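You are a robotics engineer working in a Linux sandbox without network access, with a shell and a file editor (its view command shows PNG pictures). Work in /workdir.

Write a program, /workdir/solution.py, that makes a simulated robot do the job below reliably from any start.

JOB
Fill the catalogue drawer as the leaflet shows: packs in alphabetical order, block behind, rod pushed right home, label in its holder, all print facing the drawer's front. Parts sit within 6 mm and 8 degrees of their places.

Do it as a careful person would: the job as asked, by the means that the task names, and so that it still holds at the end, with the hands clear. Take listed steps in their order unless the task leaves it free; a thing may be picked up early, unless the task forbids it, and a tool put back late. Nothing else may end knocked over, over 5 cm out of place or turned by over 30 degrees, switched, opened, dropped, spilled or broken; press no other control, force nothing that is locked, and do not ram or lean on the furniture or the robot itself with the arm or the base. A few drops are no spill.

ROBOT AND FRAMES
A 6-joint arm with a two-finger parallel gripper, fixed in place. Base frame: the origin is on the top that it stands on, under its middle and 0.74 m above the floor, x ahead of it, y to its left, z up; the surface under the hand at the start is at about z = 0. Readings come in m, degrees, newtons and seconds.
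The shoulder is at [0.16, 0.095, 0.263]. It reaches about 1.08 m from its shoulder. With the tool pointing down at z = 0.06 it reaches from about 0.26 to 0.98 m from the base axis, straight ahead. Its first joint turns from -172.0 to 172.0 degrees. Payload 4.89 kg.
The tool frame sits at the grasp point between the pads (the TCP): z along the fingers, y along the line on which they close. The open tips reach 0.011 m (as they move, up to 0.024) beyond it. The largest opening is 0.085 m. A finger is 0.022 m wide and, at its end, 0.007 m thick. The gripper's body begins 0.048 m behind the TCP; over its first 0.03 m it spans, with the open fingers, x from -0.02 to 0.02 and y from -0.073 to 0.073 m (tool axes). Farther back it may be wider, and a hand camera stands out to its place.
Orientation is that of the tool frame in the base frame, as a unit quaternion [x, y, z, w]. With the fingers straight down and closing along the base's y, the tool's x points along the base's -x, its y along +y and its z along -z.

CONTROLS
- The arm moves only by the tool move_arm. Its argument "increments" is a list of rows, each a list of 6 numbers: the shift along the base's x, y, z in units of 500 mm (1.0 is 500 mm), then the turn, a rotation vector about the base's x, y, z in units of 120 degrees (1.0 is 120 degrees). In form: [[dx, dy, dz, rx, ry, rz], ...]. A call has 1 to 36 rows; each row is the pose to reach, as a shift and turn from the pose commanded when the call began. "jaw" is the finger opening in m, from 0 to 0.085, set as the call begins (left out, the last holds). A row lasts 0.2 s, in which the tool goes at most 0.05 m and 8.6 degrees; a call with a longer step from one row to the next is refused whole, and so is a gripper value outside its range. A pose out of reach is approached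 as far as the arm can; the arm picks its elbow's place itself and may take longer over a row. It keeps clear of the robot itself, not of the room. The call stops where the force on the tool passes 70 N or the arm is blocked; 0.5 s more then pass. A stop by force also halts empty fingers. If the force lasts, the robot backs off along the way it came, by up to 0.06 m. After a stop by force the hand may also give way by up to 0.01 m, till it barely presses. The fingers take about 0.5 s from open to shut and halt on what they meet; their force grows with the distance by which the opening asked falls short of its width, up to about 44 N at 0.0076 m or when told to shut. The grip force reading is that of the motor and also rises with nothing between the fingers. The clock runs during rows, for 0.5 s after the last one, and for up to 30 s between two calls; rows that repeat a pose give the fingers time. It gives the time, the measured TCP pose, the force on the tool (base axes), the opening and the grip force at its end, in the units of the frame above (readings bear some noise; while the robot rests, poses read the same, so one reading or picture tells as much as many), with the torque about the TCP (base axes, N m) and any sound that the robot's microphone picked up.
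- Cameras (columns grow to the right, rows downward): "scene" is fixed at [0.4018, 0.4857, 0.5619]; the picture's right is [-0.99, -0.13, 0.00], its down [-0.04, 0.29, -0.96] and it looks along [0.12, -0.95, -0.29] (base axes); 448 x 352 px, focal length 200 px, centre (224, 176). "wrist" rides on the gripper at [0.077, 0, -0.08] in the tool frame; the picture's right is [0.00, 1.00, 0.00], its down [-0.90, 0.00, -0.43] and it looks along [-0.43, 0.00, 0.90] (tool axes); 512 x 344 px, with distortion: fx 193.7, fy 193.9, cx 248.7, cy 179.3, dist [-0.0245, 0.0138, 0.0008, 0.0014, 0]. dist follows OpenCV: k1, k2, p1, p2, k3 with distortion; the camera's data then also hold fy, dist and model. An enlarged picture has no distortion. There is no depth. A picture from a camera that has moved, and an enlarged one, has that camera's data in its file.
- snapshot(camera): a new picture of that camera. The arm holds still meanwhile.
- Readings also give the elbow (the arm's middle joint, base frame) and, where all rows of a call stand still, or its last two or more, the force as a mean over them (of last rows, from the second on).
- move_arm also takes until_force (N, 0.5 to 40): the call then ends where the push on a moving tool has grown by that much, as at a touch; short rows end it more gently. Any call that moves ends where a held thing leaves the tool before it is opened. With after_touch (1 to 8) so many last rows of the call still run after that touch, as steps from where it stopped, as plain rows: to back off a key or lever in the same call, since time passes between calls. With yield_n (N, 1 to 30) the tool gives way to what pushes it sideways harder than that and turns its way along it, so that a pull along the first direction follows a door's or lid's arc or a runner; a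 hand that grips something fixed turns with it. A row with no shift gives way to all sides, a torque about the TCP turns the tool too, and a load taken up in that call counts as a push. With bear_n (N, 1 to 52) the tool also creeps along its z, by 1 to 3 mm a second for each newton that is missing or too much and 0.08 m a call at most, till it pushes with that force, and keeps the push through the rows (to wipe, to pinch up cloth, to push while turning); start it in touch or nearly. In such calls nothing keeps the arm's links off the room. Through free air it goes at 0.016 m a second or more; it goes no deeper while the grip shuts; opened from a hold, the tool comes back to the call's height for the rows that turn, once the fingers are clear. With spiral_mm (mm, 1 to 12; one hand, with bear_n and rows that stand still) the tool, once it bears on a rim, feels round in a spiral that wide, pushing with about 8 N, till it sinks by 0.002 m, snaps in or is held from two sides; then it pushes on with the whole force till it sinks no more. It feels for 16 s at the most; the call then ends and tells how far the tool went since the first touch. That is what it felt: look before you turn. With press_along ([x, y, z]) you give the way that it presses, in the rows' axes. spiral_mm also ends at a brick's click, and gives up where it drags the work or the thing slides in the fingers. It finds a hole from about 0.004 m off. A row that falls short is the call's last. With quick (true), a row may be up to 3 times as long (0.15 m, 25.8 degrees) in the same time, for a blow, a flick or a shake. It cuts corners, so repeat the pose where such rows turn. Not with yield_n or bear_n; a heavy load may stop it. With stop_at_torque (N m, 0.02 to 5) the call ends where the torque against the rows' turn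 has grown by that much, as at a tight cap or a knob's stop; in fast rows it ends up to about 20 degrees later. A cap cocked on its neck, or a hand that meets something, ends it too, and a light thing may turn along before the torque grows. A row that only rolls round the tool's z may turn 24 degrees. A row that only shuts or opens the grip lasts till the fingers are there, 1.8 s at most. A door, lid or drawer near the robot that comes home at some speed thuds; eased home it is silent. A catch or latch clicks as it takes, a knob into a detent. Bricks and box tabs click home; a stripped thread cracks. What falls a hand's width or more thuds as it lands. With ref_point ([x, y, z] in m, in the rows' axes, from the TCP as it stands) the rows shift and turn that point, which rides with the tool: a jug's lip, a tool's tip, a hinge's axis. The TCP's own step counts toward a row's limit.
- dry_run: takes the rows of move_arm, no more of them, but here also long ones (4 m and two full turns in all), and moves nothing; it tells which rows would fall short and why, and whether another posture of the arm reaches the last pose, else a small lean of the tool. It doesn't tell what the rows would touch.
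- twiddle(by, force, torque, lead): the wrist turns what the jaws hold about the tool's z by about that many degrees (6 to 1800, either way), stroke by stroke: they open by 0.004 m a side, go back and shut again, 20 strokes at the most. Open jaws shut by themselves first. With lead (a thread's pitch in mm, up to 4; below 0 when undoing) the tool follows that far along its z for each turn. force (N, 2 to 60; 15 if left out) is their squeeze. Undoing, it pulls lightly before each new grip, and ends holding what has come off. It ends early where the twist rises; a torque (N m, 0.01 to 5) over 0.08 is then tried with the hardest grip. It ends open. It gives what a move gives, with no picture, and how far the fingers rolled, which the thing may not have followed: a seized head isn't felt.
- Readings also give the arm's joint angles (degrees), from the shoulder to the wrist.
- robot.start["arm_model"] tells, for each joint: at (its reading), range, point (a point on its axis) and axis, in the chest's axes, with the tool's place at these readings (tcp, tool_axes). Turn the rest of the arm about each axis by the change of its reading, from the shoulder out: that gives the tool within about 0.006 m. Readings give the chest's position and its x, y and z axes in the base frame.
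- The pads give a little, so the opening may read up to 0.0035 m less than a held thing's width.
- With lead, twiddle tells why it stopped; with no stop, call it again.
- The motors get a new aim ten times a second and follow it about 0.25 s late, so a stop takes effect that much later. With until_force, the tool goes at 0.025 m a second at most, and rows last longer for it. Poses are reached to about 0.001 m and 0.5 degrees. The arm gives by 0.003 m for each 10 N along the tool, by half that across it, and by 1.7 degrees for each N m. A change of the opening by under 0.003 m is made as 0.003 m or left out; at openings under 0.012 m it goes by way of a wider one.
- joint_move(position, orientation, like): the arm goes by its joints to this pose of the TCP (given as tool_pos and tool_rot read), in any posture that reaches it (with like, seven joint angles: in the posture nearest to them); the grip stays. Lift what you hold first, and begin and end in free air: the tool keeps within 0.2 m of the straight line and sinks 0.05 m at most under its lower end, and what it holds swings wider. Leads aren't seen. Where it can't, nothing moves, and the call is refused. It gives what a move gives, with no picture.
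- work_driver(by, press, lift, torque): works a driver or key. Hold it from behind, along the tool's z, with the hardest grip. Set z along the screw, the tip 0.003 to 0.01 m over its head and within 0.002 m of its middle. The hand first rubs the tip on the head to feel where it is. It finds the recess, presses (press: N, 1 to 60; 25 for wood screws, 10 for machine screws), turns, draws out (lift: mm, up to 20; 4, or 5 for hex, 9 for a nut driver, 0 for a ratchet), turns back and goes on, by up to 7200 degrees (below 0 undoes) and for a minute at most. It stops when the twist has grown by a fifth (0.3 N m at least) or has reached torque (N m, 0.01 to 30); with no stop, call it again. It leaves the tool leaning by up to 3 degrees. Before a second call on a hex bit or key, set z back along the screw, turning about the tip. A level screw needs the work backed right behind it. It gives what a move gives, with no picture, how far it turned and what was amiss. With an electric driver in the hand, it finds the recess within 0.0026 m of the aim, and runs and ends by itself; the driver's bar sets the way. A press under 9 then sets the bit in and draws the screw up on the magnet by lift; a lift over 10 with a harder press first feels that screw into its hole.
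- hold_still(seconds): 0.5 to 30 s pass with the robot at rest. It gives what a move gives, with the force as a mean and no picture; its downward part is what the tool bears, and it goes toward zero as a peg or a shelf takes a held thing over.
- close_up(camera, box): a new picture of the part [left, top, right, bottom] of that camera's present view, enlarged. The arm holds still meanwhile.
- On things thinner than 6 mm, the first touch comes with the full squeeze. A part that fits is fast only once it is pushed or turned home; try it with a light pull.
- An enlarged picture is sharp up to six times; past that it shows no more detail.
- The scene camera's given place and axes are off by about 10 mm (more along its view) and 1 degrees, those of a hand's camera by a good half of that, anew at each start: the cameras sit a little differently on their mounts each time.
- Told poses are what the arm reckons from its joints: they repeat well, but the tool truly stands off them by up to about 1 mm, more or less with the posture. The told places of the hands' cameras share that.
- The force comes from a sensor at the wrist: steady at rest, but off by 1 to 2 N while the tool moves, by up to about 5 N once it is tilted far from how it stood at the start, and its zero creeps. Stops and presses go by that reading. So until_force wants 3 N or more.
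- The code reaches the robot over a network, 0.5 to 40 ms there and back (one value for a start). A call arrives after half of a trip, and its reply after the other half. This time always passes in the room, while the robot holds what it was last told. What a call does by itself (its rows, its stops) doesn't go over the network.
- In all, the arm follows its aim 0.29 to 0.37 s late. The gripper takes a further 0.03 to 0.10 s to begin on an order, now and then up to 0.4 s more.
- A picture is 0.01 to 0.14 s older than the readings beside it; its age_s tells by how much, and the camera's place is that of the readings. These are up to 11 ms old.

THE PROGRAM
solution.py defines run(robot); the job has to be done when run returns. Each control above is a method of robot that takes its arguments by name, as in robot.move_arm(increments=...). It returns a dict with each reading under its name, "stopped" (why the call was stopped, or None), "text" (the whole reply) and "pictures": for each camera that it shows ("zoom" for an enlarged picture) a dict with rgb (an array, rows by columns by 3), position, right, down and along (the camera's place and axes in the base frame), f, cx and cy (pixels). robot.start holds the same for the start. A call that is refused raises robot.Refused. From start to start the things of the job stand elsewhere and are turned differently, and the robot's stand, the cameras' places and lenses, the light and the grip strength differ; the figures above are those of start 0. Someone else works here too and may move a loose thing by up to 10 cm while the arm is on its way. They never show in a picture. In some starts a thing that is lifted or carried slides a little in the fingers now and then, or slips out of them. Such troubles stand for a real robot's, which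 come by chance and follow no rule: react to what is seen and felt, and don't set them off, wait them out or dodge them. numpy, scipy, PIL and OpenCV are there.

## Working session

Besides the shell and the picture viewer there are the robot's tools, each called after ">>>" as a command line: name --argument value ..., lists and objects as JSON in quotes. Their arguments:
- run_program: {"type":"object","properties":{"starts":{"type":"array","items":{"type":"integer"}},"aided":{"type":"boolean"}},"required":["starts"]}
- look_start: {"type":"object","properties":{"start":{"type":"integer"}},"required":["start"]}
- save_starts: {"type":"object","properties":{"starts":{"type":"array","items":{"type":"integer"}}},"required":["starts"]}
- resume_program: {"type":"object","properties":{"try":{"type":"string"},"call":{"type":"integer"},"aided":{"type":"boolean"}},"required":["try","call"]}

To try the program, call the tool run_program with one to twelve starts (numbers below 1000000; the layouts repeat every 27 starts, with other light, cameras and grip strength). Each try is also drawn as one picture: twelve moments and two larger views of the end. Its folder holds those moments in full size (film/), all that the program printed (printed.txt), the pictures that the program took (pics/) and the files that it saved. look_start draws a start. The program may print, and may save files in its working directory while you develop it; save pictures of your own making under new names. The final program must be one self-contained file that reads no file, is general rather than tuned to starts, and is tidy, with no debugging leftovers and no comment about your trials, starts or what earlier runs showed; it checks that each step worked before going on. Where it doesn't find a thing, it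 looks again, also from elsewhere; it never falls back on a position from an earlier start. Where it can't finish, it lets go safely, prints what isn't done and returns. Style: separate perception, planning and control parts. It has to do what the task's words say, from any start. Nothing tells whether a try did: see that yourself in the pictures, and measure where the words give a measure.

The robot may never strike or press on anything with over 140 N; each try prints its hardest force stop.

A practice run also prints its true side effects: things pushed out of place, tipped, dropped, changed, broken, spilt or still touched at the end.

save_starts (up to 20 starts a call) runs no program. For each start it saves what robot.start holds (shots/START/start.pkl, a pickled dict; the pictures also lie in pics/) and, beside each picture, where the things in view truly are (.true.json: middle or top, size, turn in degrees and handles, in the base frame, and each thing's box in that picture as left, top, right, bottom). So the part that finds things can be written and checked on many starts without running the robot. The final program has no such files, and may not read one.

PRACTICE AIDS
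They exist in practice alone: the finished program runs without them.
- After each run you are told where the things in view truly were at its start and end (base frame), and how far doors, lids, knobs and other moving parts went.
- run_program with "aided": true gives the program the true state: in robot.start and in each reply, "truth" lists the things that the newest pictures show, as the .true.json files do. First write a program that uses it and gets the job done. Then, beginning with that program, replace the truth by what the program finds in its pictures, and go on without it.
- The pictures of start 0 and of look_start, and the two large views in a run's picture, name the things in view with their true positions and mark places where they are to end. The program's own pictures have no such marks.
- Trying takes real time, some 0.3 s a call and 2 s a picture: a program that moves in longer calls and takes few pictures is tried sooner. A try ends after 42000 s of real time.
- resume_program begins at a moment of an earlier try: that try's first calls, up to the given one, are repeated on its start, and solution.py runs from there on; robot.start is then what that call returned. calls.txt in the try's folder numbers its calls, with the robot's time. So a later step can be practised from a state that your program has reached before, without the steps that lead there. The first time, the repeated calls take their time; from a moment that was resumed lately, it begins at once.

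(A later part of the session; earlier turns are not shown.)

```bash
cd /workdir && cat src/c_vision.py
```

```text
# ============================================================================
# Perception
# ============================================================================

# Mean and spread of log brightness, log red/green and log blue/green, against the table's.
MATERIALS = {
    "table": ((-0.10, 0.00, 0.00), (0.30, 0.025, 0.04)),
    "grey": ((-0.40, -0.12, 0.22), (0.70, 0.035, 0.05)),
    "red": ((-0.55, 0.62, 0.06), (0.35, 0.14, 0.06)),
    "yellow": ((-0.15, 0.05, -0.68), (0.40, 0.04, 0.17)),
    "green": ((-0.35, -0.55, -0.23), (0.25, 0.12, 0.06)),
    "blue": ((-0.85, -0.37, 0.54), (0.40, 0.10, 0.11)),
    "purple": ((-0.38, 0.23, 0.66), (0.35, 0.07, 0.14)),
    "cards": ((0.27, -0.07, 0.06), (0.22, 0.02, 0.03)),
    "paper": ((0.28, -0.09, 0.13), (0.22, 0.025, 0.04)),
    "walnut": ((-0.95, 0.16, 0.03), (0.30, 0.08, 0.06)),
    "brass": ((-0.65, 0.18, -0.60), (0.55, 0.10, 0.25)),
    "front": ((-0.45, 0.25, -0.27), (0.22, 0.04, 0.07)),
    "oak": ((-0.12, 0.09, -0.10), (0.28, 0.03, 0.04)),
    "brown": ((-0.87, 0.18, -0.12), (0.33, 0.045, 0.075)),
}
MATERIAL_INDEX = {name: index for index, name in enumerate([*MATERIALS, "no brass"])}
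DIRECTIONS = 12

# Ways to slip between the pads: the spans of a twist with z downward, search steps, and a bonus for the likely ones.
PART_SLIPS = (((0.003, 0.001, 0.0012, 0, 0.015, 0.008), 4, 0.06), ((0.002, 0.001, 0.009, 0, 0.012, 0.008), 8, 0.05),
              ((0.002, 0.001, 0.0045, 0.15, 0, 0), 6, 0), ((0.012, 0.001, 0.009, 0, 0.25, 0.008), 12, 0))
ROD_SLIPS = (((0.0015, 0.001, 0.0012, 0, 0.015, 0.008), 4, 0.14), ((0.0015, 0.001, 0.003, 0, 0.15, 0.008), 12, 0.07),
             ((0.012, 0.001, 0.001, 0, 0.15, 0.008), 12, 0))


def hidden(points, eye, solids):
    """Which of the points lie behind one of the boxes, seen from the eye."""
    covered = np.zeros(len(points), bool)
    for pose, boxes in solids:
        back = inverse(pose)
        origin = apply(back, eye)
        rate = 1 / (apply(back, points) - origin + 1e-12)[:, None, :]
        near, far = (boxes[:, 0] + 1e-4 - origin) * rate, (boxes[:, 1] - 1e-4 - origin) * rate
        enter, leave = np.minimum(near, far).max(2), np.maximum(near, far).min(2)
        covered |= (np.maximum(enter, 0) < np.minimum(leave, 1)).any(1)
    return covered


class Lens:
    """The hand camera: its place on the tool, the true offset from that place, its colour cast."""

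    def __init__(self, picture, tool):
        self.f, self.centre = picture["f"], np.array([picture["cx"], picture["cy"]])
        self.size = np.array(picture["rgb"].shape[1::-1])
        self.mounts = [inverse(tool) @ self.told_pose(picture)]
        self.offset = np.eye(4)
        self.table_tone = np.zeros(3)

    @staticmethod
    def told_pose(picture):
        axes = np.array([picture["right"], picture["down"], picture["along"]]).T
        return frame(Rotation.from_matrix(axes).as_matrix(), picture["position"])

    @property
    def mount(self):
        return from_twist(np.mean([to_twist(mount) for mount in self.mounts[-12:]], axis=0)) @ self.offset

    def window(self, tool, points, border=0.012):
        """The part of the camera's view that holds these points, as a box for a close-up."""
        local = apply(inverse(tool @ self.mount), points)
        depth = np.maximum(local[:, 2:], 0.02)
        pixels = local[:, :2] / depth * self.f + self.centre
        low = np.clip((pixels - border * self.f / depth).min(0), 0, self.size)
        high = np.clip((pixels + border * self.f / depth).max(0), 0, self.size)
        half = self.size / 2 * np.clip(((high - low) / self.size).max(), 0.25, 1)
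        middle = np.clip((low + high) / 2, half, self.size - half)
        return [int(round(value)) for value in np.r_[middle - half, middle + half]]

    def learn_table(self, shots):
        """The table is the commonest warm colour in view."""
        tones = np.vstack([shot.tone[::4, ::4].reshape(-1, 3) for shot in shots])
        tones = tones[tones[:, 0] > np.percentile(tones[:, 0], 35)]
        warmth = tones[:, 1] - tones[:, 2]
        self.table_tone = np.median(tones[warmth > np.mean(np.percentile(warmth, [4, 90]))], axis=0)


class Shot:
    """One picture of the hand camera, free of distortion, with the hand's state at that time."""

    def __init__(self, picture, lens, tool, gap):
        self.lens, self.told, self.tool = lens, lens.told_pose(picture), tool
        self.hand = hand_shape(gap)
        self.f, self.centre = picture["f"], np.array([picture["cx"], picture["cy"]]) - 0.5
        rgb = np.asarray(picture["rgb"], np.float32)
        self.size = np.array(rgb.shape[1::-1])
        if picture.get("dist") is not None:
            given = np.array([[self.f, 0, self.centre[0]], [0, picture["fy"], self.centre[1]], [0, 0, 1]])
            square = given.copy()
            square[1, 1] = self.f
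            maps = cv2.initUndistortRectifyMap(given, np.array(picture["dist"], float), None, square,
                                               tuple(self.size.tolist()), cv2.CV_32FC1)
            rgb = cv2.remap(rgb, *maps, cv2.INTER_CUBIC, borderMode=cv2.BORDER_REPLICATE).clip(0)
        self.rgb = cv2.GaussianBlur(rgb, (0, 0), 0.6)
        self.tone = self.tone_of(self.rgb)
        self._distances = self._beliefs = None

    @staticmethod
    def tone_of(rgb):
        red, green, blue = np.moveaxis(np.log(rgb + 8), -1, 0)
        return np.stack([(red + green + blue) / 3, red - green, blue - green], axis=-1)

    @property
    def eye(self):
        return self.told @ self.lens.offset

    def project(self, points):
        local = apply(inverse(self.eye), points)
        return local[..., :2] / np.maximum(local[..., 2:], 1e-3) * self.f + self.centre

    def shows(self, points, solids=()):
        pixels = self.project(points)
        inside = np.all((pixels > 3) & (pixels < self.size - 4), axis=1)
        inside[inside] = ~hidden(points[inside], self.eye[:3, 3], [*solids, (self.tool, self.hand.solids)])
        return inside

    def mask(self, solids):
        """1 where the picture shows neither the hand nor one of the boxes."""
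        free = np.ones(self.size[::-1], np.float32)
        for pose, boxes in [*solids, (self.tool, self.hand.solids)]:
            for box in boxes:
                corners = apply(pose, list(itertools.product(*box.T)))
                corners[:, 2] = corners[:, 2].clip(0)
                if apply(inverse(self.eye), corners)[:, 2].min() > 0.01:
                    cv2.fillConvexPoly(free, cv2.convexHull(np.int32(self.project(corners).round())), 0)
        return cv2.erode(free, np.ones((3, 3)))

    @property
    def distances(self):
        """For each edge direction, how many pixels away the nearest such edge is."""
        if self._distances is None:
            tone = cv2.GaussianBlur(self.tone, (0, 0), 0.7) * np.float32([1, 1.6, 1.3])
            across, down = cv2.Scharr(tone, -1, 1, 0) / 32, cv2.Scharr(tone, -1, 0, 1) / 32
            xx, yy, xy = (across ** 2).sum(2), (down ** 2).sum(2), (across * down).sum(2)
            angle = 0.5 * np.arctan2(cv2.blur(2 * xy, (3, 3)), cv2.blur(xx - yy, (3, 3)))
            strength = np.sqrt(xx + yy)
            grain = cv2.medianBlur(np.clip(strength * 4000, 0, 255).astype(np.uint8), 31) / 4000
            strength = np.minimum(1000 * strength / np.clip(2 * grain, 0.012, 0.035), 30000)
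            edges = cv2.Canny((strength * np.cos(angle)).astype(np.int16), (strength * np.sin(angle)).astype(np.int16),
                              1000, 1900, L2gradient=True) > 0
            turns = np.arange(DIRECTIONS) * np.pi / DIRECTIONS
            self._distances = np.array([
                cv2.distanceTransform(np.uint8(~(edges & (np.abs(np.sin(angle - a)) < 0.3))), cv2.DIST_L2, 3).clip(0, 1000)
                for a in turns], np.float16)
        return self._distances

    @property
    def beliefs(self):
        """For each material, how well each pixel's colour agrees with it, from 0 to 1."""
        if self._beliefs is None:
            tone = self.tone - self.lens.table_tone.astype(np.float32)
            odds = np.array([(1 + (((tone - np.float32(mean)) / np.float32(spread)) ** 2).sum(2) / 6) ** -4.5
                             / np.float32(np.prod(spread)) for mean, spread in MATERIALS.values()])
            beliefs = np.sqrt(odds / odds.max(0))
            self._beliefs = np.array([*beliefs, 1 - beliefs[MATERIAL_INDEX["brass"]]], np.float16)
        return self._beliefs


class Aspect:
    """What one shot can show of a shape near a given pose."""

    def __init__(self, shot, shape, pose, solids, most=None):
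        self.shot = shot
        eye = apply(inverse(pose), shot.eye[:3, 3])
        outward = unit(np.cross(shape.tangents, shape.points - eye))
        points = shape.points + outward * shape.radii[:, None]
        solids = [*solids, (pose, shape.solids)]
        chosen = np.arange(len(points))[::1 + len(points) // (3 * most) if most else 1]
        self.least = 0.12 * len(chosen)  # a shape that is all but hidden must not score on a few points
        chosen = chosen[shot.shows(apply(pose, points[chosen]), solids)]
        self.points, self.tangents, self.glossy = points[chosen], shape.tangents[chosen], shape.glossy[chosen]
        self.weights = np.linalg.norm(np.cross(self.tangents, unit(self.points - eye)), axis=1)
        seen = shot.shows(apply(pose, shape.spots), solids)
        if shape.is_sheet and abs(unit(eye - shape.middle)[1]) < 0.15:
            seen &= shape.spots[:, 1] == 0
        self.spots = shape.spots[seen]
        self.materials = np.array([MATERIAL_INDEX[name] for name in shape.materials], int)[seen]
        self.scale = shot.f / np.linalg.norm(eye - shape.middle)

    def _pixels(self, views, points):
        local = views[:, :3, :3] @ points.T + views[:, :3, 3:]
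        return local[:, :2] / np.maximum(local[:, 2:], 1e-3) * self.shot.f + self.shot.centre[:, None]

    def _cells(self, pixels):
        cells = np.clip(pixels + 0.5, 0, self.shot.size[:, None] - 1).astype(int)
        return cells[:, 1], cells[:, 0]

    def tally(self, poses, tolerance):
        """For each pose: the sums of agreement with the picture's edges and with its colours."""
        views = inverse(self.shot.eye) @ poses
        pixels = self._pixels(views, self.points)
        run = self._pixels(views, self.points + MM * self.tangents) - pixels
        direction = np.rint(np.arctan2(run[:, 0], -run[:, 1]) / np.pi * DIRECTIONS).astype(int) % DIRECTIONS
        distance = self.shot.distances[(direction, *self._cells(pixels))].astype(float)
        edges = np.maximum(0, 1 - distance / (2 + tolerance * self.scale)) @ self.weights
        colours = self.shot.beliefs[(self.materials, *self._cells(self._pixels(views, self.spots)))].sum(1, float)
        return np.array([edges, colours])

    def measure(self, pose, reach):
        """For each outline point: the way in pixels to the nearest edge, its weight, its rate per twist."""
        view = inverse(self.shot.eye) @ pose
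        local = apply(view, self.points)
        pixels = self._pixels(view[None], self.points)[0].T
        along = unit(self._pixels(view[None], self.points + 0.1 * MM * self.tangents)[0].T - pixels)
        normal = along[:, ::-1] * (1, -1)
        steps = np.arange(-np.ceil(reach) - 1.5, np.ceil(reach) + 1.6, 0.5)
        grid = (pixels[:, None, None] + normal[:, None, None] * steps[:, None, None]
                + along[:, None, None] * np.linspace(-2.4, 2.4, 5)[:, None]).reshape(len(pixels), -1, 2)
        strip = cv2.remap(self.shot.rgb, grid.astype(np.float32), None, cv2.INTER_CUBIC, borderMode=cv2.BORDER_REPLICATE)
        strip = strip.reshape(len(pixels), len(steps), -1, 3).mean(2).clip(0)
        plain = np.linalg.norm(strip[:, 2:] - strip[:, :-2], axis=2) / (strip.mean((1, 2))[:, None] + 40)
        tone = Shot.tone_of(strip)
        tinted = np.linalg.norm((tone[:, 2:] - tone[:, :-2])[..., 1:], axis=2)
        slope = np.where(self.glossy[:, None], tinted, plain)
        before, here, after = slope[:, :-2], slope[:, 1:-1], slope[:, 2:]
        offsets = steps[2:-2] + np.clip(0.25 * (after - before) / (2 * here - before - after + 1e-9), -0.25, 0.25)
        firmness = here ** 2 / (here ** 2 + 0.04 ** 2 + (0.25 * slope.max(1, keepdims=True)) ** 2)
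        merit = ((here >= before) & (here > after)) * firmness * np.exp(-1.5 * (offsets / reach) ** 2)
        rows, best = np.arange(len(pixels)), merit.argmax(1)
        pull = np.c_[normal, -(normal * local[:, :2]).sum(1) / local[:, 2]] * (self.shot.f / local[:, 2:])
        pull = pull @ view[:3, :3]
        return offsets[rows, best], merit[rows, best] * self.weights, np.c_[pull, np.cross(self.points, pull)]


def agreement(aspects, poses, tolerance):
    """From 0 to 1, how well the shape at each pose explains the shots."""
    edges, colours = sum(aspect.tally(poses, tolerance) for aspect in aspects)
    edges = edges / (np.sum([(aspect.weights.sum(), aspect.least) for aspect in aspects], axis=0).max() + 4)
    spots = sum(len(aspect.spots) for aspect in aspects)
    return edges * (0.25 + 0.75 * (colours + 0.5) / (spots + 1))


def likeness(shots, shape, pose, solids=(), tolerance=0):
    return agreement([Aspect(shot, shape, pose, solids) for shot in shots], pose[None], tolerance)[0]


def search(shots, shape, seeds, spans, solids=(), keep=3, steps=5, finest=0):
    """Coarse-to-fine search near each (pose, pivot) seed.

    spans tell how far the pose may be off, as a twist about the pivot, a frame on the shape.
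    Returns the best (agreement, pose, pivot) of the most promising seeds, best first.
    """
    spans = np.array(spans, float)
    lever = np.r_[1, 1, 1, [shape.radius] * 3]
    first = max((spans * lever).max() / steps, 0.4 * MM)
    counts = np.ceil(spans * lever / first - 1e-9).astype(int)
    grid = np.array(list(itertools.product(*[range(-n, n + 1) for n in counts]))) * spans / np.maximum(counts, 1)
    around = np.array(list(itertools.product(*[(-1, 0, 1) if n else (0,) for n in counts]))) / lever

    def rank(aspects, pose, pivot, twists, tolerance):
        moves = np.tile(np.eye(4), (len(twists), 1, 1))
        moves[:, :3, :3], moves[:, :3, 3] = Rotation.from_rotvec(twists[:, 3:]).as_matrix(), twists[:, :3]
        poses = pose @ pivot @ moves @ inverse(pivot)
        scores = np.concatenate([agreement(aspects, poses[at:at + 400], tolerance) for at in range(0, len(poses), 400)])
        order = np.argsort(-scores)[:3 * steps]
        return scores[order[0]], poses[order[0]], twists[order]

    def aspects_at(pose, most):
        return [Aspect(shot, shape, pose, solids, most) for shot in shots]

    rough = [(*rank(aspects_at(pose, 70), pose, pivot, grid, first), pose, pivot) for pose, pivot in seeds]
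    found = []
    for _, best, twists, pose, pivot in sorted(rough, key=lambda entry: -entry[0])[:keep]:
        aspects, step = aspects_at(best, 200), first
        while step > max(finest, 0.8 / max(aspect.scale for aspect in aspects)):
            step /= 2
            twists = np.unique((twists[:, None] + around * step).reshape(-1, 6).round(7), axis=0)
            _, best, twists = rank(aspects, pose, pivot, twists, step)
        found.append((likeness(shots, shape, best, solids), best, pivot))
    return sorted(found, key=lambda entry: -entry[0])


def evidence(shot, shape, pose, solids, reach):
    """Normal equations for a twist of the pose that lays the outline on the shot's edges."""
    aspect = Aspect(shot, shape, pose, solids)
    if not len(aspect.points):
        return np.zeros((6, 6)), np.zeros(6)
    offsets, weights, rates = aspect.measure(pose, reach)
    weighted = rates.T * weights / 0.6 ** 2
    return weighted @ rates, weighted @ offsets


def refine(shots, shape, pose, pivot, spreads, solids=()):
    """The pose to a fraction of a pixel; spreads bound each part of a twist about the pivot."""
    carry = adjoint(pivot) * np.array(spreads)
    total = np.zeros(6)
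    for reach in (3.0, 2.5, 2.0, 1.5, 1.5, 1.2, 1.2):
        parts = [evidence(shot, shape, pose, solids, reach) for shot in shots]
        matrix, vector = sum(part[0] for part in parts), sum(part[1] for part in parts)
        step = np.linalg.solve(carry.T @ matrix @ carry + np.eye(6), carry.T @ vector - total)
        total += step
        pose = pose @ pivot @ from_twist(step * spreads) @ inverse(pivot)
    return pose


def fit_in_hand(shots, shape, in_hand, slips):
    """How the shape sits in the tool frame after the slip that explains the shots best, and how well it does."""
    tool, fits = shots[0].tool, []
    pivot = inverse(in_hand) @ shift(z=0.018) @ turn("y", bearing(-tool[2, [2, 0]]))
    for spans, steps, favour in slips:
        pose = search(shots, shape, [(tool @ in_hand, pivot)], spans, steps=steps)[0][1]
        pose = refine(shots, shape, pose, pivot, [0.002, 0.0005, 0.001, 0.005, 0.01, 0.005])
        fits.append((inverse(tool) @ pose, likeness(shots, shape, pose), favour))
    return max(fits, key=lambda fit: fit[1] + fit[2])[:2]


def on_table(way, angle):
    return np.array([way, way, 0, 0, 0, np.radians(angle)])


def calibrate_on_fingers(shot):
    """Shifts the camera on its mount till the pads are seen where they are."""
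    lens = shot.lens
    seen = search([shot], shot.hand, [(shot.tool, np.eye(4))], [0.022, 0.016, 0.026, 0, 0, 0])[0][1]
    seen = refine([shot], shot.hand, seen, np.eye(4), [0.01] * 3 + [0.005] * 3)
    lens.offset = inverse(shot.told) @ shot.tool @ inverse(seen) @ shot.eye


def calibrate_on_thing(fingers, shots, shape, pose, solids):
    """Sets the camera's offset so that a thing is seen at one place on the table from all sides.

    Returns that pose, or None if the shots do not agree on one.
    """
    lens, links, pivot = fingers.lens, [], frame(position=shape.middle)

    def link(shot, figure, seen, screens, play):
        middle = frame(position=figure.middle)
        seen = refine([shot], figure, seen, middle, [0.004] * 3 + [0.015] * 3, screens)
        weight = evidence(shot, figure, seen, screens, 1.2)[0]
        slack = adjoint(middle) * np.repeat(play, 3)
        links.append((shot, inverse(shot.eye) @ seen, np.linalg.solve(np.eye(6) + weight @ slack @ slack.T, weight)))
        return likeness([shot], figure, seen, screens)

    link(fingers, fingers.hand, fingers.tool, (), (0.2 * MM, 0.01))
    for shot in shots:
        seen = search([shot], shape, [(pose, pivot)], [0.012, 0.012, 0.004, 0, 0, 0.04], solids)[0][1]
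        if link(shot, shape, seen, solids, (0.4 * MM, 0.002)) < 0.25:
            return None
    spreads = np.array([0.01] * 3 + [0.012] * 3 + [0.1, 0.1, 0.0005, 0.001, 0.001, 1])
    offset, total = lens.offset, np.r_[to_twist(lens.offset), np.zeros(6)]
    for softness in (1e6, 1e3, 100, 30, 30, 30):
        matrix, vector = np.diag(spreads ** -2), -total / spreads ** 2
        for shot, view, weight in links:
            rate = np.c_[-adjoint(inverse(view)), np.eye(6) * (shot is not fingers)]
            error = to_twist(inverse(shot.tool if shot is fingers else pose) @ shot.told @ offset @ view)
            weight = weight / (1 + error @ weight @ error / softness)
            matrix, vector = matrix + rate.T @ weight @ rate, vector + rate.T @ weight @ error
        step = np.linalg.solve(matrix, vector)
        offset, pose, total = offset @ from_twist(step[:6]), pose @ from_twist(step[6:]), total + step
    misses = [apply(shot.told @ offset @ view - pose, shape.middle)[:2] for shot, view, _ in links[1:]]
    log('calibration', tw(offset), np.linalg.norm(misses, axis=1) * 1000)  #DEV
    if np.linalg.norm(misses, axis=1).max() > 2.5 * MM:
        return None
    lens.offset = offset
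    return pose


def colour_votes(shots, thing, height, screens):
    """Places at this height, how strongly the shots show the thing's colours there, and how well they see them."""
    cell, corner, cells = 0.01, np.array([-0.3, -1.15]), (150, 230)
    plane = np.array([[cell, 0, corner[0]], [0, cell, corner[1]], [0, 0, height], [0, 0, 1]])
    places = np.dstack([*np.meshgrid(*map(np.arange, cells)), np.ones(cells[::-1])]) @ plane[:3].T
    votes = voters = 0
    for shot in shots:
        free = shot.mask(screens)
        layers = np.dstack([free] + [free * shot.beliefs[MATERIAL_INDEX[mark]] ** 2 for mark in thing.marks])
        camera = np.array([[shot.f, 0, shot.centre[0]], [0, shot.f, shot.centre[1]], [0, 0, 1]])
        layers = cv2.warpPerspective(cv2.blur(layers, (5, 5)), camera @ inverse(shot.eye)[:3] @ plane, cells,
                                     flags=cv2.WARP_INVERSE_MAP | cv2.INTER_LINEAR)
        layers = cv2.GaussianBlur(layers, (0, 0), (0.01 + thing.shape.radius / 6) / cell)
        local = apply(inverse(shot.eye), places)
        say = layers[..., 0] * (local[..., 2] > 0) * (0.55 / np.linalg.norm(local, axis=2)) ** 3
        votes += say * np.prod(layers[..., 1:] / (layers[..., :1] + 0.05), axis=2).clip(0) ** (0.5 / len(thing.marks))
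        voters += say
    return places, votes, voters


def colour_peaks(shots, thing, world, height, screens, count):
    """The likeliest places of the thing by its colours; those near where it was lost count for more."""
    places, votes, voters = colour_votes(shots, thing, height, screens)
    score = votes / (voters + 0.3) * world.in_work_area(places)
    if thing.lost_at is not None:
        score /= 1 + np.linalg.norm(places - thing.lost_at, axis=2) / 0.15
    peaks = []
    for _ in range(count):
        peaks.append(places.reshape(-1, 3)[score.argmax()])
        score[np.linalg.norm(places - peaks[-1], axis=2) < 0.03 + 0.4 * thing.shape.radius] = -1
    return peaks


def colour_centre(shots, thing, world, near):
    """The point in space, not far from this one, where all the shots show the thing's colours."""
    layers = [colour_votes(shots, thing, height, ())[:2] for height in np.arange(0, 0.125, 0.01)]
    places, votes = map(np.array, zip(*layers))
    votes *= world.in_work_area(places) & (np.linalg.norm((places - near)[..., :2], axis=-1) < 0.06)
    return places.reshape(-1, 3)[votes.argmax()]


def best_shots(shots, place, solids, count=3):
    """The nearest shots that have this place in view."""
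    near = place + 0.03 * np.vstack([np.eye(3), -np.eye(3)[:2]])
    showing = [shot for shot in shots if shot.shows(near, solids).sum() >= 2]
    return sorted(showing, key=lambda shot: np.linalg.norm(shot.eye[:3, 3] - place))[:count]


def level_pivot(shape, pose):
    """A frame on the shape, at its middle, whose z points up when the shape has this pose."""
    return inverse(pose) @ shift(*apply(pose, shape.middle)) @ turn("z", bearing(pose[:3, 0]))


def search_round(shots, shape, place, stances, solids):
    """Searches all headings of a shape that rests near this place."""
    found = []
    for stance in stances:
        centred = shift(*-apply(stance, shape.middle)[:2]) @ stance
        poses = [shift(*place[:2]) @ turn("z", heading) @ centred for heading in range(0, 360, 30)]
        found += search(shots, shape, [(pose, level_pivot(shape, pose)) for pose in poses],
                        on_table(0.012 + 0.4 * shape.radius, 15), solids, keep=max(5 - len(stances), 2))
    return sorted(found, key=lambda entry: -entry[0])


def search_askew(shots, shape, place, slants, solids):
    """The best poses of a shape whose middle is near this place, at any of these slants and any heading."""
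    seeds, way = [], 0.012 + 0.35 * shape.radius
    for slant, heading in itertools.product(slants, range(0, 360, 30)):
        pose = turn("z", heading) @ slant @ frame(position=-shape.middle)
        pose = shift(*place[:2], max(place[2], way / 2 - apply(pose, shape.points)[:, 2].min())) @ pose
        seeds.append((pose, level_pivot(shape, pose)))
    found = search(shots, shape, seeds, [way, way, way / 2, 0, 0, 0.26], solids, keep=30, steps=3, finest=way / 8)
    return fit_freely(shots, shape, fit_freely(shots, shape, [pose for _, pose, _ in found], solids), solids)


def fit_freely(shots, shape, poses, solids):
    """The best fits near these poses when the shape may lean and rise."""
    rolls = bool(shape.corners[-1, 2] > 0.01)
    spans = np.array([0.008, 0.008, 0.008, 0.16 * rolls, 0.16, 0.16])
    seeds = [(pose, frame(position=shape.middle)) for pose in poses]
    found = search(shots, shape, seeds, spans, solids, keep=8, steps=2)
    return [refine(shots, shape, pose, pivot, spans / 4 + 1e-5, solids) for _, pose, pivot in found[:4]]


def find(shots, thing, world, stances, count=5):
    """Likely poses of a thing that may rest anywhere on the table, the likeliest first."""
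    found, (shape, solids) = [], world.figure(thing)
    for peak in colour_peaks(shots, thing, world, apply(stances[0], shape.middle)[2], solids, count):
        showing = best_shots(shots, peak, solids)
        found += search_round(showing, shape, peak, stances, solids) if showing else []
    poses = []
    for _, pose, _ in sorted(found, key=lambda entry: -entry[0]):
        if world.is_plausible(thing, pose) and all(
                np.linalg.norm(apply(pose - other, thing.shape.middle)) > 0.04 for other in poses):
            poses.append(pose)
    return poses


def stripe_shows(shot, pose):
    """Whether the label shows the red stripe of its printed side where this pose has it."""
    if unit(apply(inverse(pose), shot.eye[:3, 3]))[1] > -0.12:
        return False
    grid = np.array([[(x, -1, z) for x in range(-24, 25, 3)] for z in np.arange(24, 33, 0.5)]) * MM
    redness = cv2.remap(shot.tone[..., 1], np.float32(shot.project(apply(pose, grid))), None, cv2.INTER_LINEAR)
    return np.median(redness.max(0)) - shot.lens.table_tone[1] > 0.35
```

```bash
cd /workdir && cat src/e_control.py
```

```text
# ============================================================================
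# Control
# ============================================================================

def paced(poses, speed):
    """Rows that run through the poses, in runs short enough for one call that start and end gently."""
    lengths = np.array([apart(*pair) for pair in zip(poses, poses[1:])]) / (0.2 * speed, 7.5)
    clock = np.r_[0, np.cumsum(lengths.max(1) + 1e-9)]
    runs = int(max(clock[-1] / 32, lengths[:, 1].sum() / 21)) + 1
    count = int(np.ceil(clock[-1] / runs)) + 2
    paces = np.minimum(np.minimum(np.arange(1, count + 1), np.arange(count, 0, -1)), 3)
    for run_ in range(runs):
        places = np.interp((run_ + np.cumsum(paces) / paces.sum()) * clock[-1] / runs, clock, range(len(poses)))
        yield [blend(poses[int(place)], poses[min(int(place) + 1, len(poses) - 1)], place % 1) for place in places]


class Arm:
    """Sends the robot its moves, and keeps the pose last commanded and the last readings."""

    def __init__(self, robot, planner):
        self.robot, self.planner = robot, planner
        self.held = self.grip = self.as_taken = self.in_hand = None
        self.read(robot.start)
        self.aim = self.pose

    def read(self, reply):
        self.pose = frame(Rotation.from_quat(reply["tool_rot"]).as_matrix(), reply["tool_pos"])
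        self.gap, self.force = reply["finger_gap"], np.array(reply["force"])
        if self.held:
            self.held.pose = self.pose @ self.in_hand

    def increments(self, rows):
        """The rows as the robot takes them; the rotation vector runs on past a half turn."""
        increments, last = [], np.zeros(3)
        for row in rows:
            vector = Rotation.from_matrix(row[:3, :3] @ self.aim[:3, :3].T).as_rotvec(degrees=True)
            last = min(vector, vector - 360 * unit(vector), key=lambda choice: np.linalg.norm(choice - last))
            increments.append(np.r_[(row[:3, 3] - self.aim[:3, 3]) / 0.5, last / 120].tolist())
        return increments

    def can_run(self, route):
        """Asks the robot whether it can take this route without meeting itself."""
        rows = route[::-(1 + len(route) // 30)][::-1]
        try:
            return "would fall short" not in self.robot.dry_run(increments=self.increments(rows))["text"]
        except self.robot.Refused:
            return False

    def send(self, rows, **options):
        """One call of the robot. Returns why it was stopped, or None."""
        try:
            reply = self.robot.move_arm(increments=self.increments(rows), **options)
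        except self.robot.Refused as refusal:
            raise Setback(f"a move was refused ({refusal})") from refusal
        self.read(reply)
        if "bear_n" in options or reply["stopped"] and "measured" in reply["stopped"]:
            self.aim = self.pose
        elif reply["stopped"]:
            passed = [blend(first, second, share) for first, second in zip([self.aim, *rows], rows)
                      for share in np.linspace(0, 1, 12)]
            self.aim = min(passed, key=lambda pose: apart(pose, self.pose)[0])
        else:
            self.aim = rows[-1]
        distance, angle = apart(self.aim, self.pose)
        if distance > 3 * MM or angle > 3:
            log('SHORT', round(distance, 4), round(angle, 1), self.planner.kinematics.joints(self.aim, False), reply['joint angles'], reply['text'][:300].replace(chr(10), '|'))  #DEV
            if np.linalg.norm(self.force) < 6:
                self.aim = self.pose
            return reply["stopped"] or "the arm fell short"
        return reply["stopped"]

    def follow(self, legs, speed, **options):
        """Runs through each leg, a list of poses, without a halt. Returns why it was stopped, or None."""
        calls, last = [[]], self.aim
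        for leg in legs:
            for rows in paced([last, *leg], speed):
                if calls[-1] and (len(calls[-1]) + len(rows) > 36 or apart(calls[-1][0], rows[-1])[1] > 60):
                    calls.append([])
                calls[-1] += rows
            last = leg[-1]
        for rows in calls:
            stopped = self.send(rows, **options)
            if self.held and self.gap < 0.45 * self.grip.width:
                lost, self.held = self.held, None
                lost.lose()
                raise Setback(f"the {lost.name} slipped out of the fingers", lost)
            if stopped:
                return stopped
        return None

    def move(self, poses, speed=0.22, **options):
        """Along straight lines from pose to pose."""
        stopped = self.follow([[pose] for pose in poses], speed, **options)
        if stopped:
            raise Setback(stopped)

    def feel(self, poses, force=5, speed=0.025):
        """Moves slowly. Returns whether something was touched on the way."""
        return bool(self.follow([[pose] for pose in poses], speed, until_force=force))

    def rub(self, axes, reaches):
        """Bears down lightly and slides about in a figure of eight, this far along these two axes."""
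        rows = [frame(position=axes @ (np.sin([2 * angle, angle]) * reaches)) @ self.aim
                for angle in np.linspace(0, 2 * np.pi, 21)[1:]]
        self.send(rows, bear_n=3, press_along=[0, 0, -1])

    def set_jaw(self, opening):
        self.send([self.aim] * 3, jaw=float(np.clip(opening, 0, OPEN)))

    def room(self):
        return self.planner.room(self.gap, self.held, self.in_hand)

    def rise(self):
        """Up to cruising height."""
        room = self.room()
        lack = CRUISE - room.lowest(self.aim)
        if lack > 0.004:
            margin = min(room.clearance(self.aim), 0) - 2 * MM
            self.move(room.way_out(self.aim, margin) or [shift(z=lack) @ self.aim], 0.08)

    def spread(self):
        """Opens empty fingers fully, clear of the table, so that they leave the view free."""
        if not self.held and self.gap < OPEN - 0.005:
            self.rise()
            self.set_jaw(OPEN)

    def go(self, *poses):
        """To the first of these poses at cruising height to which there is a free way."""
        self.rise()
        routes = (route for pose in poses for route in itertools.islice(self.room().routes(self.aim, pose), 12))
        first = next(routes, None)
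        if first is None:
            raise Setback("the arm finds no free way")
        route = next(filter(self.can_run, itertools.chain([first], routes)), first)
        stopped = self.follow([route], 0.22)
        if stopped:
            raise Setback(stopped)
        if len(route) > 6:
            self.aim = blend(self.aim, self.pose, 0.25)

    def settle(self, pose, point, backing):
        """Brings a point of the tool frame closely to its place, coming from the backing side each time."""
        aim = pose
        for _ in range(5):
            self.move([frame(position=backing) @ aim, aim], 0.02)
            miss = apply(pose, point) - apply(self.pose, point)
            miss -= unit(backing) * (miss @ unit(backing))
            if np.linalg.norm(miss) < 0.3 * MM:
                break
            aim = frame(position=0.9 * miss) @ aim


class Scout:
    """Points the hand camera at things and keeps their poses in the world up to date."""

    def __init__(self, robot, world, planner, arm):
        self.robot, self.world, self.planner, self.arm = robot, world, planner, arm
        self.lens = Lens(robot.start["pictures"]["wrist"], arm.pose)
        self.wide, self.fingers = [], None

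    def shoot(self, points=None):
        """The camera's whole view, or a close-up that holds these points."""
        if points is None:
            picture = self.robot.snapshot(camera="wrist")["pictures"]["wrist"]
        else:
            box = self.lens.window(self.arm.pose, points)
            picture = self.robot.close_up(camera="wrist", box=box)["pictures"]["zoom"]
        shot = Shot(picture, self.lens, self.arm.pose, self.arm.gap)
        self.lens.mounts.append(inverse(shot.tool) @ shot.told)
        return shot

    def look(self, thing, target, **wishes):
        """Brings the camera to a place from which it sees this point of the thing."""
        self.arm.spread()
        target = np.maximum(target, (-np.inf, -np.inf, 0.025))
        screens = [solid for solid in self.world.solids(self.arm.held, *self.world.with_(thing))
                   if not hidden(target[None], target + MM * UP, [solid])[0]]
        views = self.planner.views(self.arm.room(), self.arm.aim, self.lens.mount, target, screens, **wishes)
        self.arm.go(*itertools.islice(views, 8))

    def face(self, thing, pose, focus=None, **wishes):
        """A close-up of the thing, thought to have this pose, from a place chosen for it."""
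        if thing.shape.is_sheet:
            wishes = {"wanted": UP - 0.55 * pose[:3, 1] * (1, 1, 0), "distance": 0.25}
        self.look(thing, apply(pose, thing.shape.middle if focus is None else focus), **wishes)
        return self.shoot(apply(pose, thing.shape.corners))

    def surround(self, thing, place):
        """Close-ups from three sides of a place where the thing may lie."""
        shots = []
        for heading in (60, 180, 300):
            self.look(thing, place, wanted=(turn("z", heading) @ turn("y", 28))[:3, 2])
            shots.append(self.shoot(place + max(thing.shape.radius + 0.02, 0.07) * np.vstack([np.eye(3), -np.eye(3)])))
        return shots

    def sweep(self, offset=0):
        """Wide pictures of the whole table."""
        headings = np.arange(-78, 79 - offset, 26) + offset
        self.wide = []
        for heading in headings[::-1] if self.arm.pose[1, 3] > 0 else headings:
            with contextlib.suppress(Setback):
                self.arm.go(*self.planner.lookouts(heading))
            self.wide.append(self.shoot())

    def survey(self):
        """Finds the larger things, and roughly the camera's place on the hand."""
        world = self.world
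        self.sweep()
        self.lens.learn_table(self.wide)
        self.fingers = self.shoot(apply(self.arm.pose, [(0, y, z) for y in (-0.062, 0.062) for z in (-0.02, 0.012)]))
        calibrate_on_fingers(self.fingers)
        for thing in (world.drawer, world.leaflet, *world.packs, world.block):
            thing.pose = next(iter(find(self.wide, thing, world, thing.stances)), None)
            if world.drawer.pose is None:
                raise Setback("the drawer is not to be found")
        self.locate(world.drawer)

    def calibrate(self):
        """Finds the camera's true place on the hand from four views of the drawer."""
        drawer = self.world.drawer
        heading = bearing(-self.arm.pose[:3, 0])
        shots = [self.face(drawer, drawer.pose, heading=heading + spin, distance=distance)
                 for spin, distance in ((0, 0.21), (100, 0.4), (180, 0.21), (280, 0.4))]
        pose = calibrate_on_thing(self.fingers, shots, drawer.shape, drawer.pose, self.world.solids(drawer))
        if pose is None:
            raise Setback("the drawer did not stay in its place while it was looked at", drawer)
        drawer.pose = pose

    def take_stock(self):
        """Looks closely at each loose thing; the small ones are found only now."""
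        for thing in self.world.loose:
            if not self.is_there(thing):
                thing.pose = None
                self.seek(thing, thing.stances)
        self.world.mark_table()

    def adopt(self, thing, shots, poses, enough, tolerance=0):
        """Takes the best of these poses for the thing's own, if the shots bear it out."""
        shape, solids = self.world.figure(thing)
        fits = [(likeness(shots, shape, pose @ half, solids, tolerance), pose @ half) for pose in poses
                for half in (np.eye(4), *thing.lookalikes) if self.world.is_plausible(thing, pose @ half)]
        score, pose = max(fits, key=lambda fit: fit[0], default=(0, None))
        DEV['fits'] = fits  #DEV
        if score > enough:
            self.world.put(thing, pose)
        return score > enough

    def accept(self, thing, shot, found, enough):
        """The same for what a search of one shot has found."""
        shape, solids = self.world.figure(thing)
        found = sorted(found, key=lambda entry: not self.world.is_plausible(thing, entry[1]))
        poses = [refine([shot], shape, pose, pivot, [0.003, 0.003, 0.0008 * shape.radius, 0.0005, 0.0005, 0.03], solids)
                 for _, pose, pivot in found[:3]]
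        return self.adopt(thing, [shot], poses, enough)

    def track(self, thing, shot=None):
        """Looks from here whether the thing is still about where it was; if so, updates its pose."""
        shot = shot or self.shoot(apply(thing.pose, thing.shape.corners))
        shape, solids = self.world.figure(thing)
        seed = (thing.pose, level_pivot(shape, thing.pose))
        return self.accept(thing, shot, search([shot], shape, [seed], on_table(0.014, 8), solids), thing.enough - 0.1)

    def confirm(self, thing, shot=None):
        if not self.track(thing, shot):
            raise Setback(f"the {thing.name} is not where it was", thing)

    def is_there(self, thing):
        """Goes to see whether the thing is about where it is thought to be."""
        with contextlib.suppress(Setback):
            return thing.pose is not None and self.track(thing, self.face(thing, thing.pose))
        return False

    def seek(self, thing, stances):
        """Looks closely at each place where the wide pictures may show the thing."""
        world = self.world
        shape, solids = world.figure(thing)
        likely = find(self.wide, thing, world, stances)[:4]
        if thing.holder and thing.holder.pose is not None:
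            likely.insert(0, thing.holder.pose @ thing.stances[0])
        for pose in likely:
            with contextlib.suppress(Setback):
                shot, place = self.face(thing, pose), apply(pose, thing.shape.middle)
                found = search_round([shot], shape, place, stances, solids)
                if self.accept(thing, shot, found, thing.enough - 0.03) and self.verify(thing):
                    return True
        return False

    def verify(self, thing):
        """One view does not tell whether a loose thing lies level; more views do."""
        return not thing.slants or thing.is_in_holder or self.study(thing, thing.middle)

    def study(self, thing, place, caution=0.1):
        """Sees from three sides whether the thing rests as it was thought to, or else lies askew near this place."""
        shots, (shape, solids), thought = self.surround(thing, place), self.world.figure(thing), thing.pose
        enough = thing.enough + 0.1
        if thought is not None and self.adopt(thing, shots, fit_freely(shots, shape, [thought], solids), enough, MM):
            low, high = (np.sort(apply(pose, shape.points)[:, 2]) for pose in (thought, thing.pose))
            if (high - low).max() < 2.5 * MM and apart(thought, thing.pose)[1] < 90:
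                thing.pose = thought
            return True
        thing.pose = None
        place = colour_centre(shots, thing, self.world, place)
        log('askew at', place * 1000)  #DEV
        return self.adopt(thing, shots, search_askew(shots, shape, place, thing.slants, solids), enough + caution, MM)

    def hunt(self, thing):
        """Looks for a thing that is gone: nearby, then all over the table. Returns whether it was found."""
        world = self.world
        unlike = [other for other in world.things if other is not world.leaflet and thing.marks[0] not in other.marks]
        if thing.lost_at is not None:
            self.look(thing, thing.lost_at, distance=0.35)
        self.wide = [self.shoot()]
        for offset, count, caution in ((None, 2, 0.1), (13, 3, 0.1), (0, 3, 0)):
            if offset is not None:
                self.sweep(offset)
            if self.seek(thing, thing.stances + thing.fallen):
                return True
            for place in colour_peaks(self.wide, thing, world, 0.05, world.solids(*unlike), count * bool(thing.slants)):
                with contextlib.suppress(Setback):
                    if self.study(thing, place, caution):
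                        return True
        return False

    def locate(self, thing):
        """Finds the thing anew, and those that have moved with it or that it has struck."""
        if thing.pose is not None:
            thing.lost_at = thing.middle * (1, 1, 0)
            if self.is_there(thing) and self.verify(thing):
                return
        if thing is not self.world.drawer:
            thing.pose = None
        gone = [thing]
        for other in self.world.loose_near(thing.lost_at) if thing.lost_at is not None else ():
            if not self.is_there(other):
                other.lose()
                gone.insert(0 if other is thing.holder else len(gone), other)
        if thing not in [other for other in gone if self.hunt(other)]:
            raise Setback(f"the {thing.name} is not to be found", thing)

    def check_hand(self):
        """Measures how the held thing sits between the pads. Returns whether it was recognised there."""
        arm, thing = self.arm, self.arm.held
        points = apply(arm.as_taken, thing.shape.points)
        parts, slips, least = [points[:, 0] > -0.02], PART_SLIPS, 0
        if thing is self.world.rod:
            parts, slips, least = [side * thing.shape.points[:, 0] > 0.075 for side in (1, -1)], ROD_SLIPS, 3.5 * MM
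        shots = [self.shoot(apply(arm.pose, points[part])) for part in parts]
        in_hand, score = fit_in_hand(shots, thing.shape, arm.as_taken, slips)
        DEV['hand'] = score, shots, in_hand  #DEV
        if score < 0.21:
            return False
        arm.in_hand = in_hand if np.abs(apply(in_hand, thing.shape.points) - points).max() > least else arm.as_taken
        thing.pose = arm.pose @ arm.in_hand
        return True

    def check_print(self):
        """Sets the label's pose so that its printed side is where it is seen, or else underneath."""
        label = self.world.label
        for side in (label.pose, label.pose @ turn("z", 180)):
            shot = self.face(label, side)
            self.track(label, shot)
            poses = [label.pose @ half for half in (np.eye(4), *half_turns(LABEL_HEIGHT))]
            for pose in poses:
                if stripe_shows(shot, pose):
                    label.pose = pose
                    return
        label.pose = max(poses, key=lambda pose: pose[2, 1])
        if label.pose[2, 1] < 0.2:
            raise Setback("the label's print is not to be seen", label)

    def view_drawer(self, focus, wanted=UP):
        """Looks at this point of the drawer from the wanted side, both in the drawer's frame."""
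        drawer = self.world.drawer
        self.confirm(drawer, self.face(drawer, drawer.pose, focus, wanted=drawer.pose[:3, :3] @ wanted))

    def measure(self, thing, place, spans, pivot=np.eye(4)):
        """From here: how the thing stands against its place in the drawer, or None if it is not near there."""
        expected, solids = self.world.drawer.pose @ place, self.world.solids(thing)
        shot = self.shoot(apply(expected, thing.shape.corners))
        pose = search([shot], thing.shape, [(expected, pivot)], spans, solids, steps=8)[0][1]
        pose = refine([shot], thing.shape, pose, pivot, np.array(spans) / 3 + 1e-4, solids)
        log('measure', thing.name, round(likeness([shot], thing.shape, pose, solids), 2), tw(inverse(expected) @ pose), rel(thing.name)); draw(shot, [(thing.shape, pose)], 'in', solids)  #DEV
        if likeness([shot], thing.shape, pose, solids) < 0.2:
            return None
        thing.pose = pose
        return inverse(expected) @ pose
```

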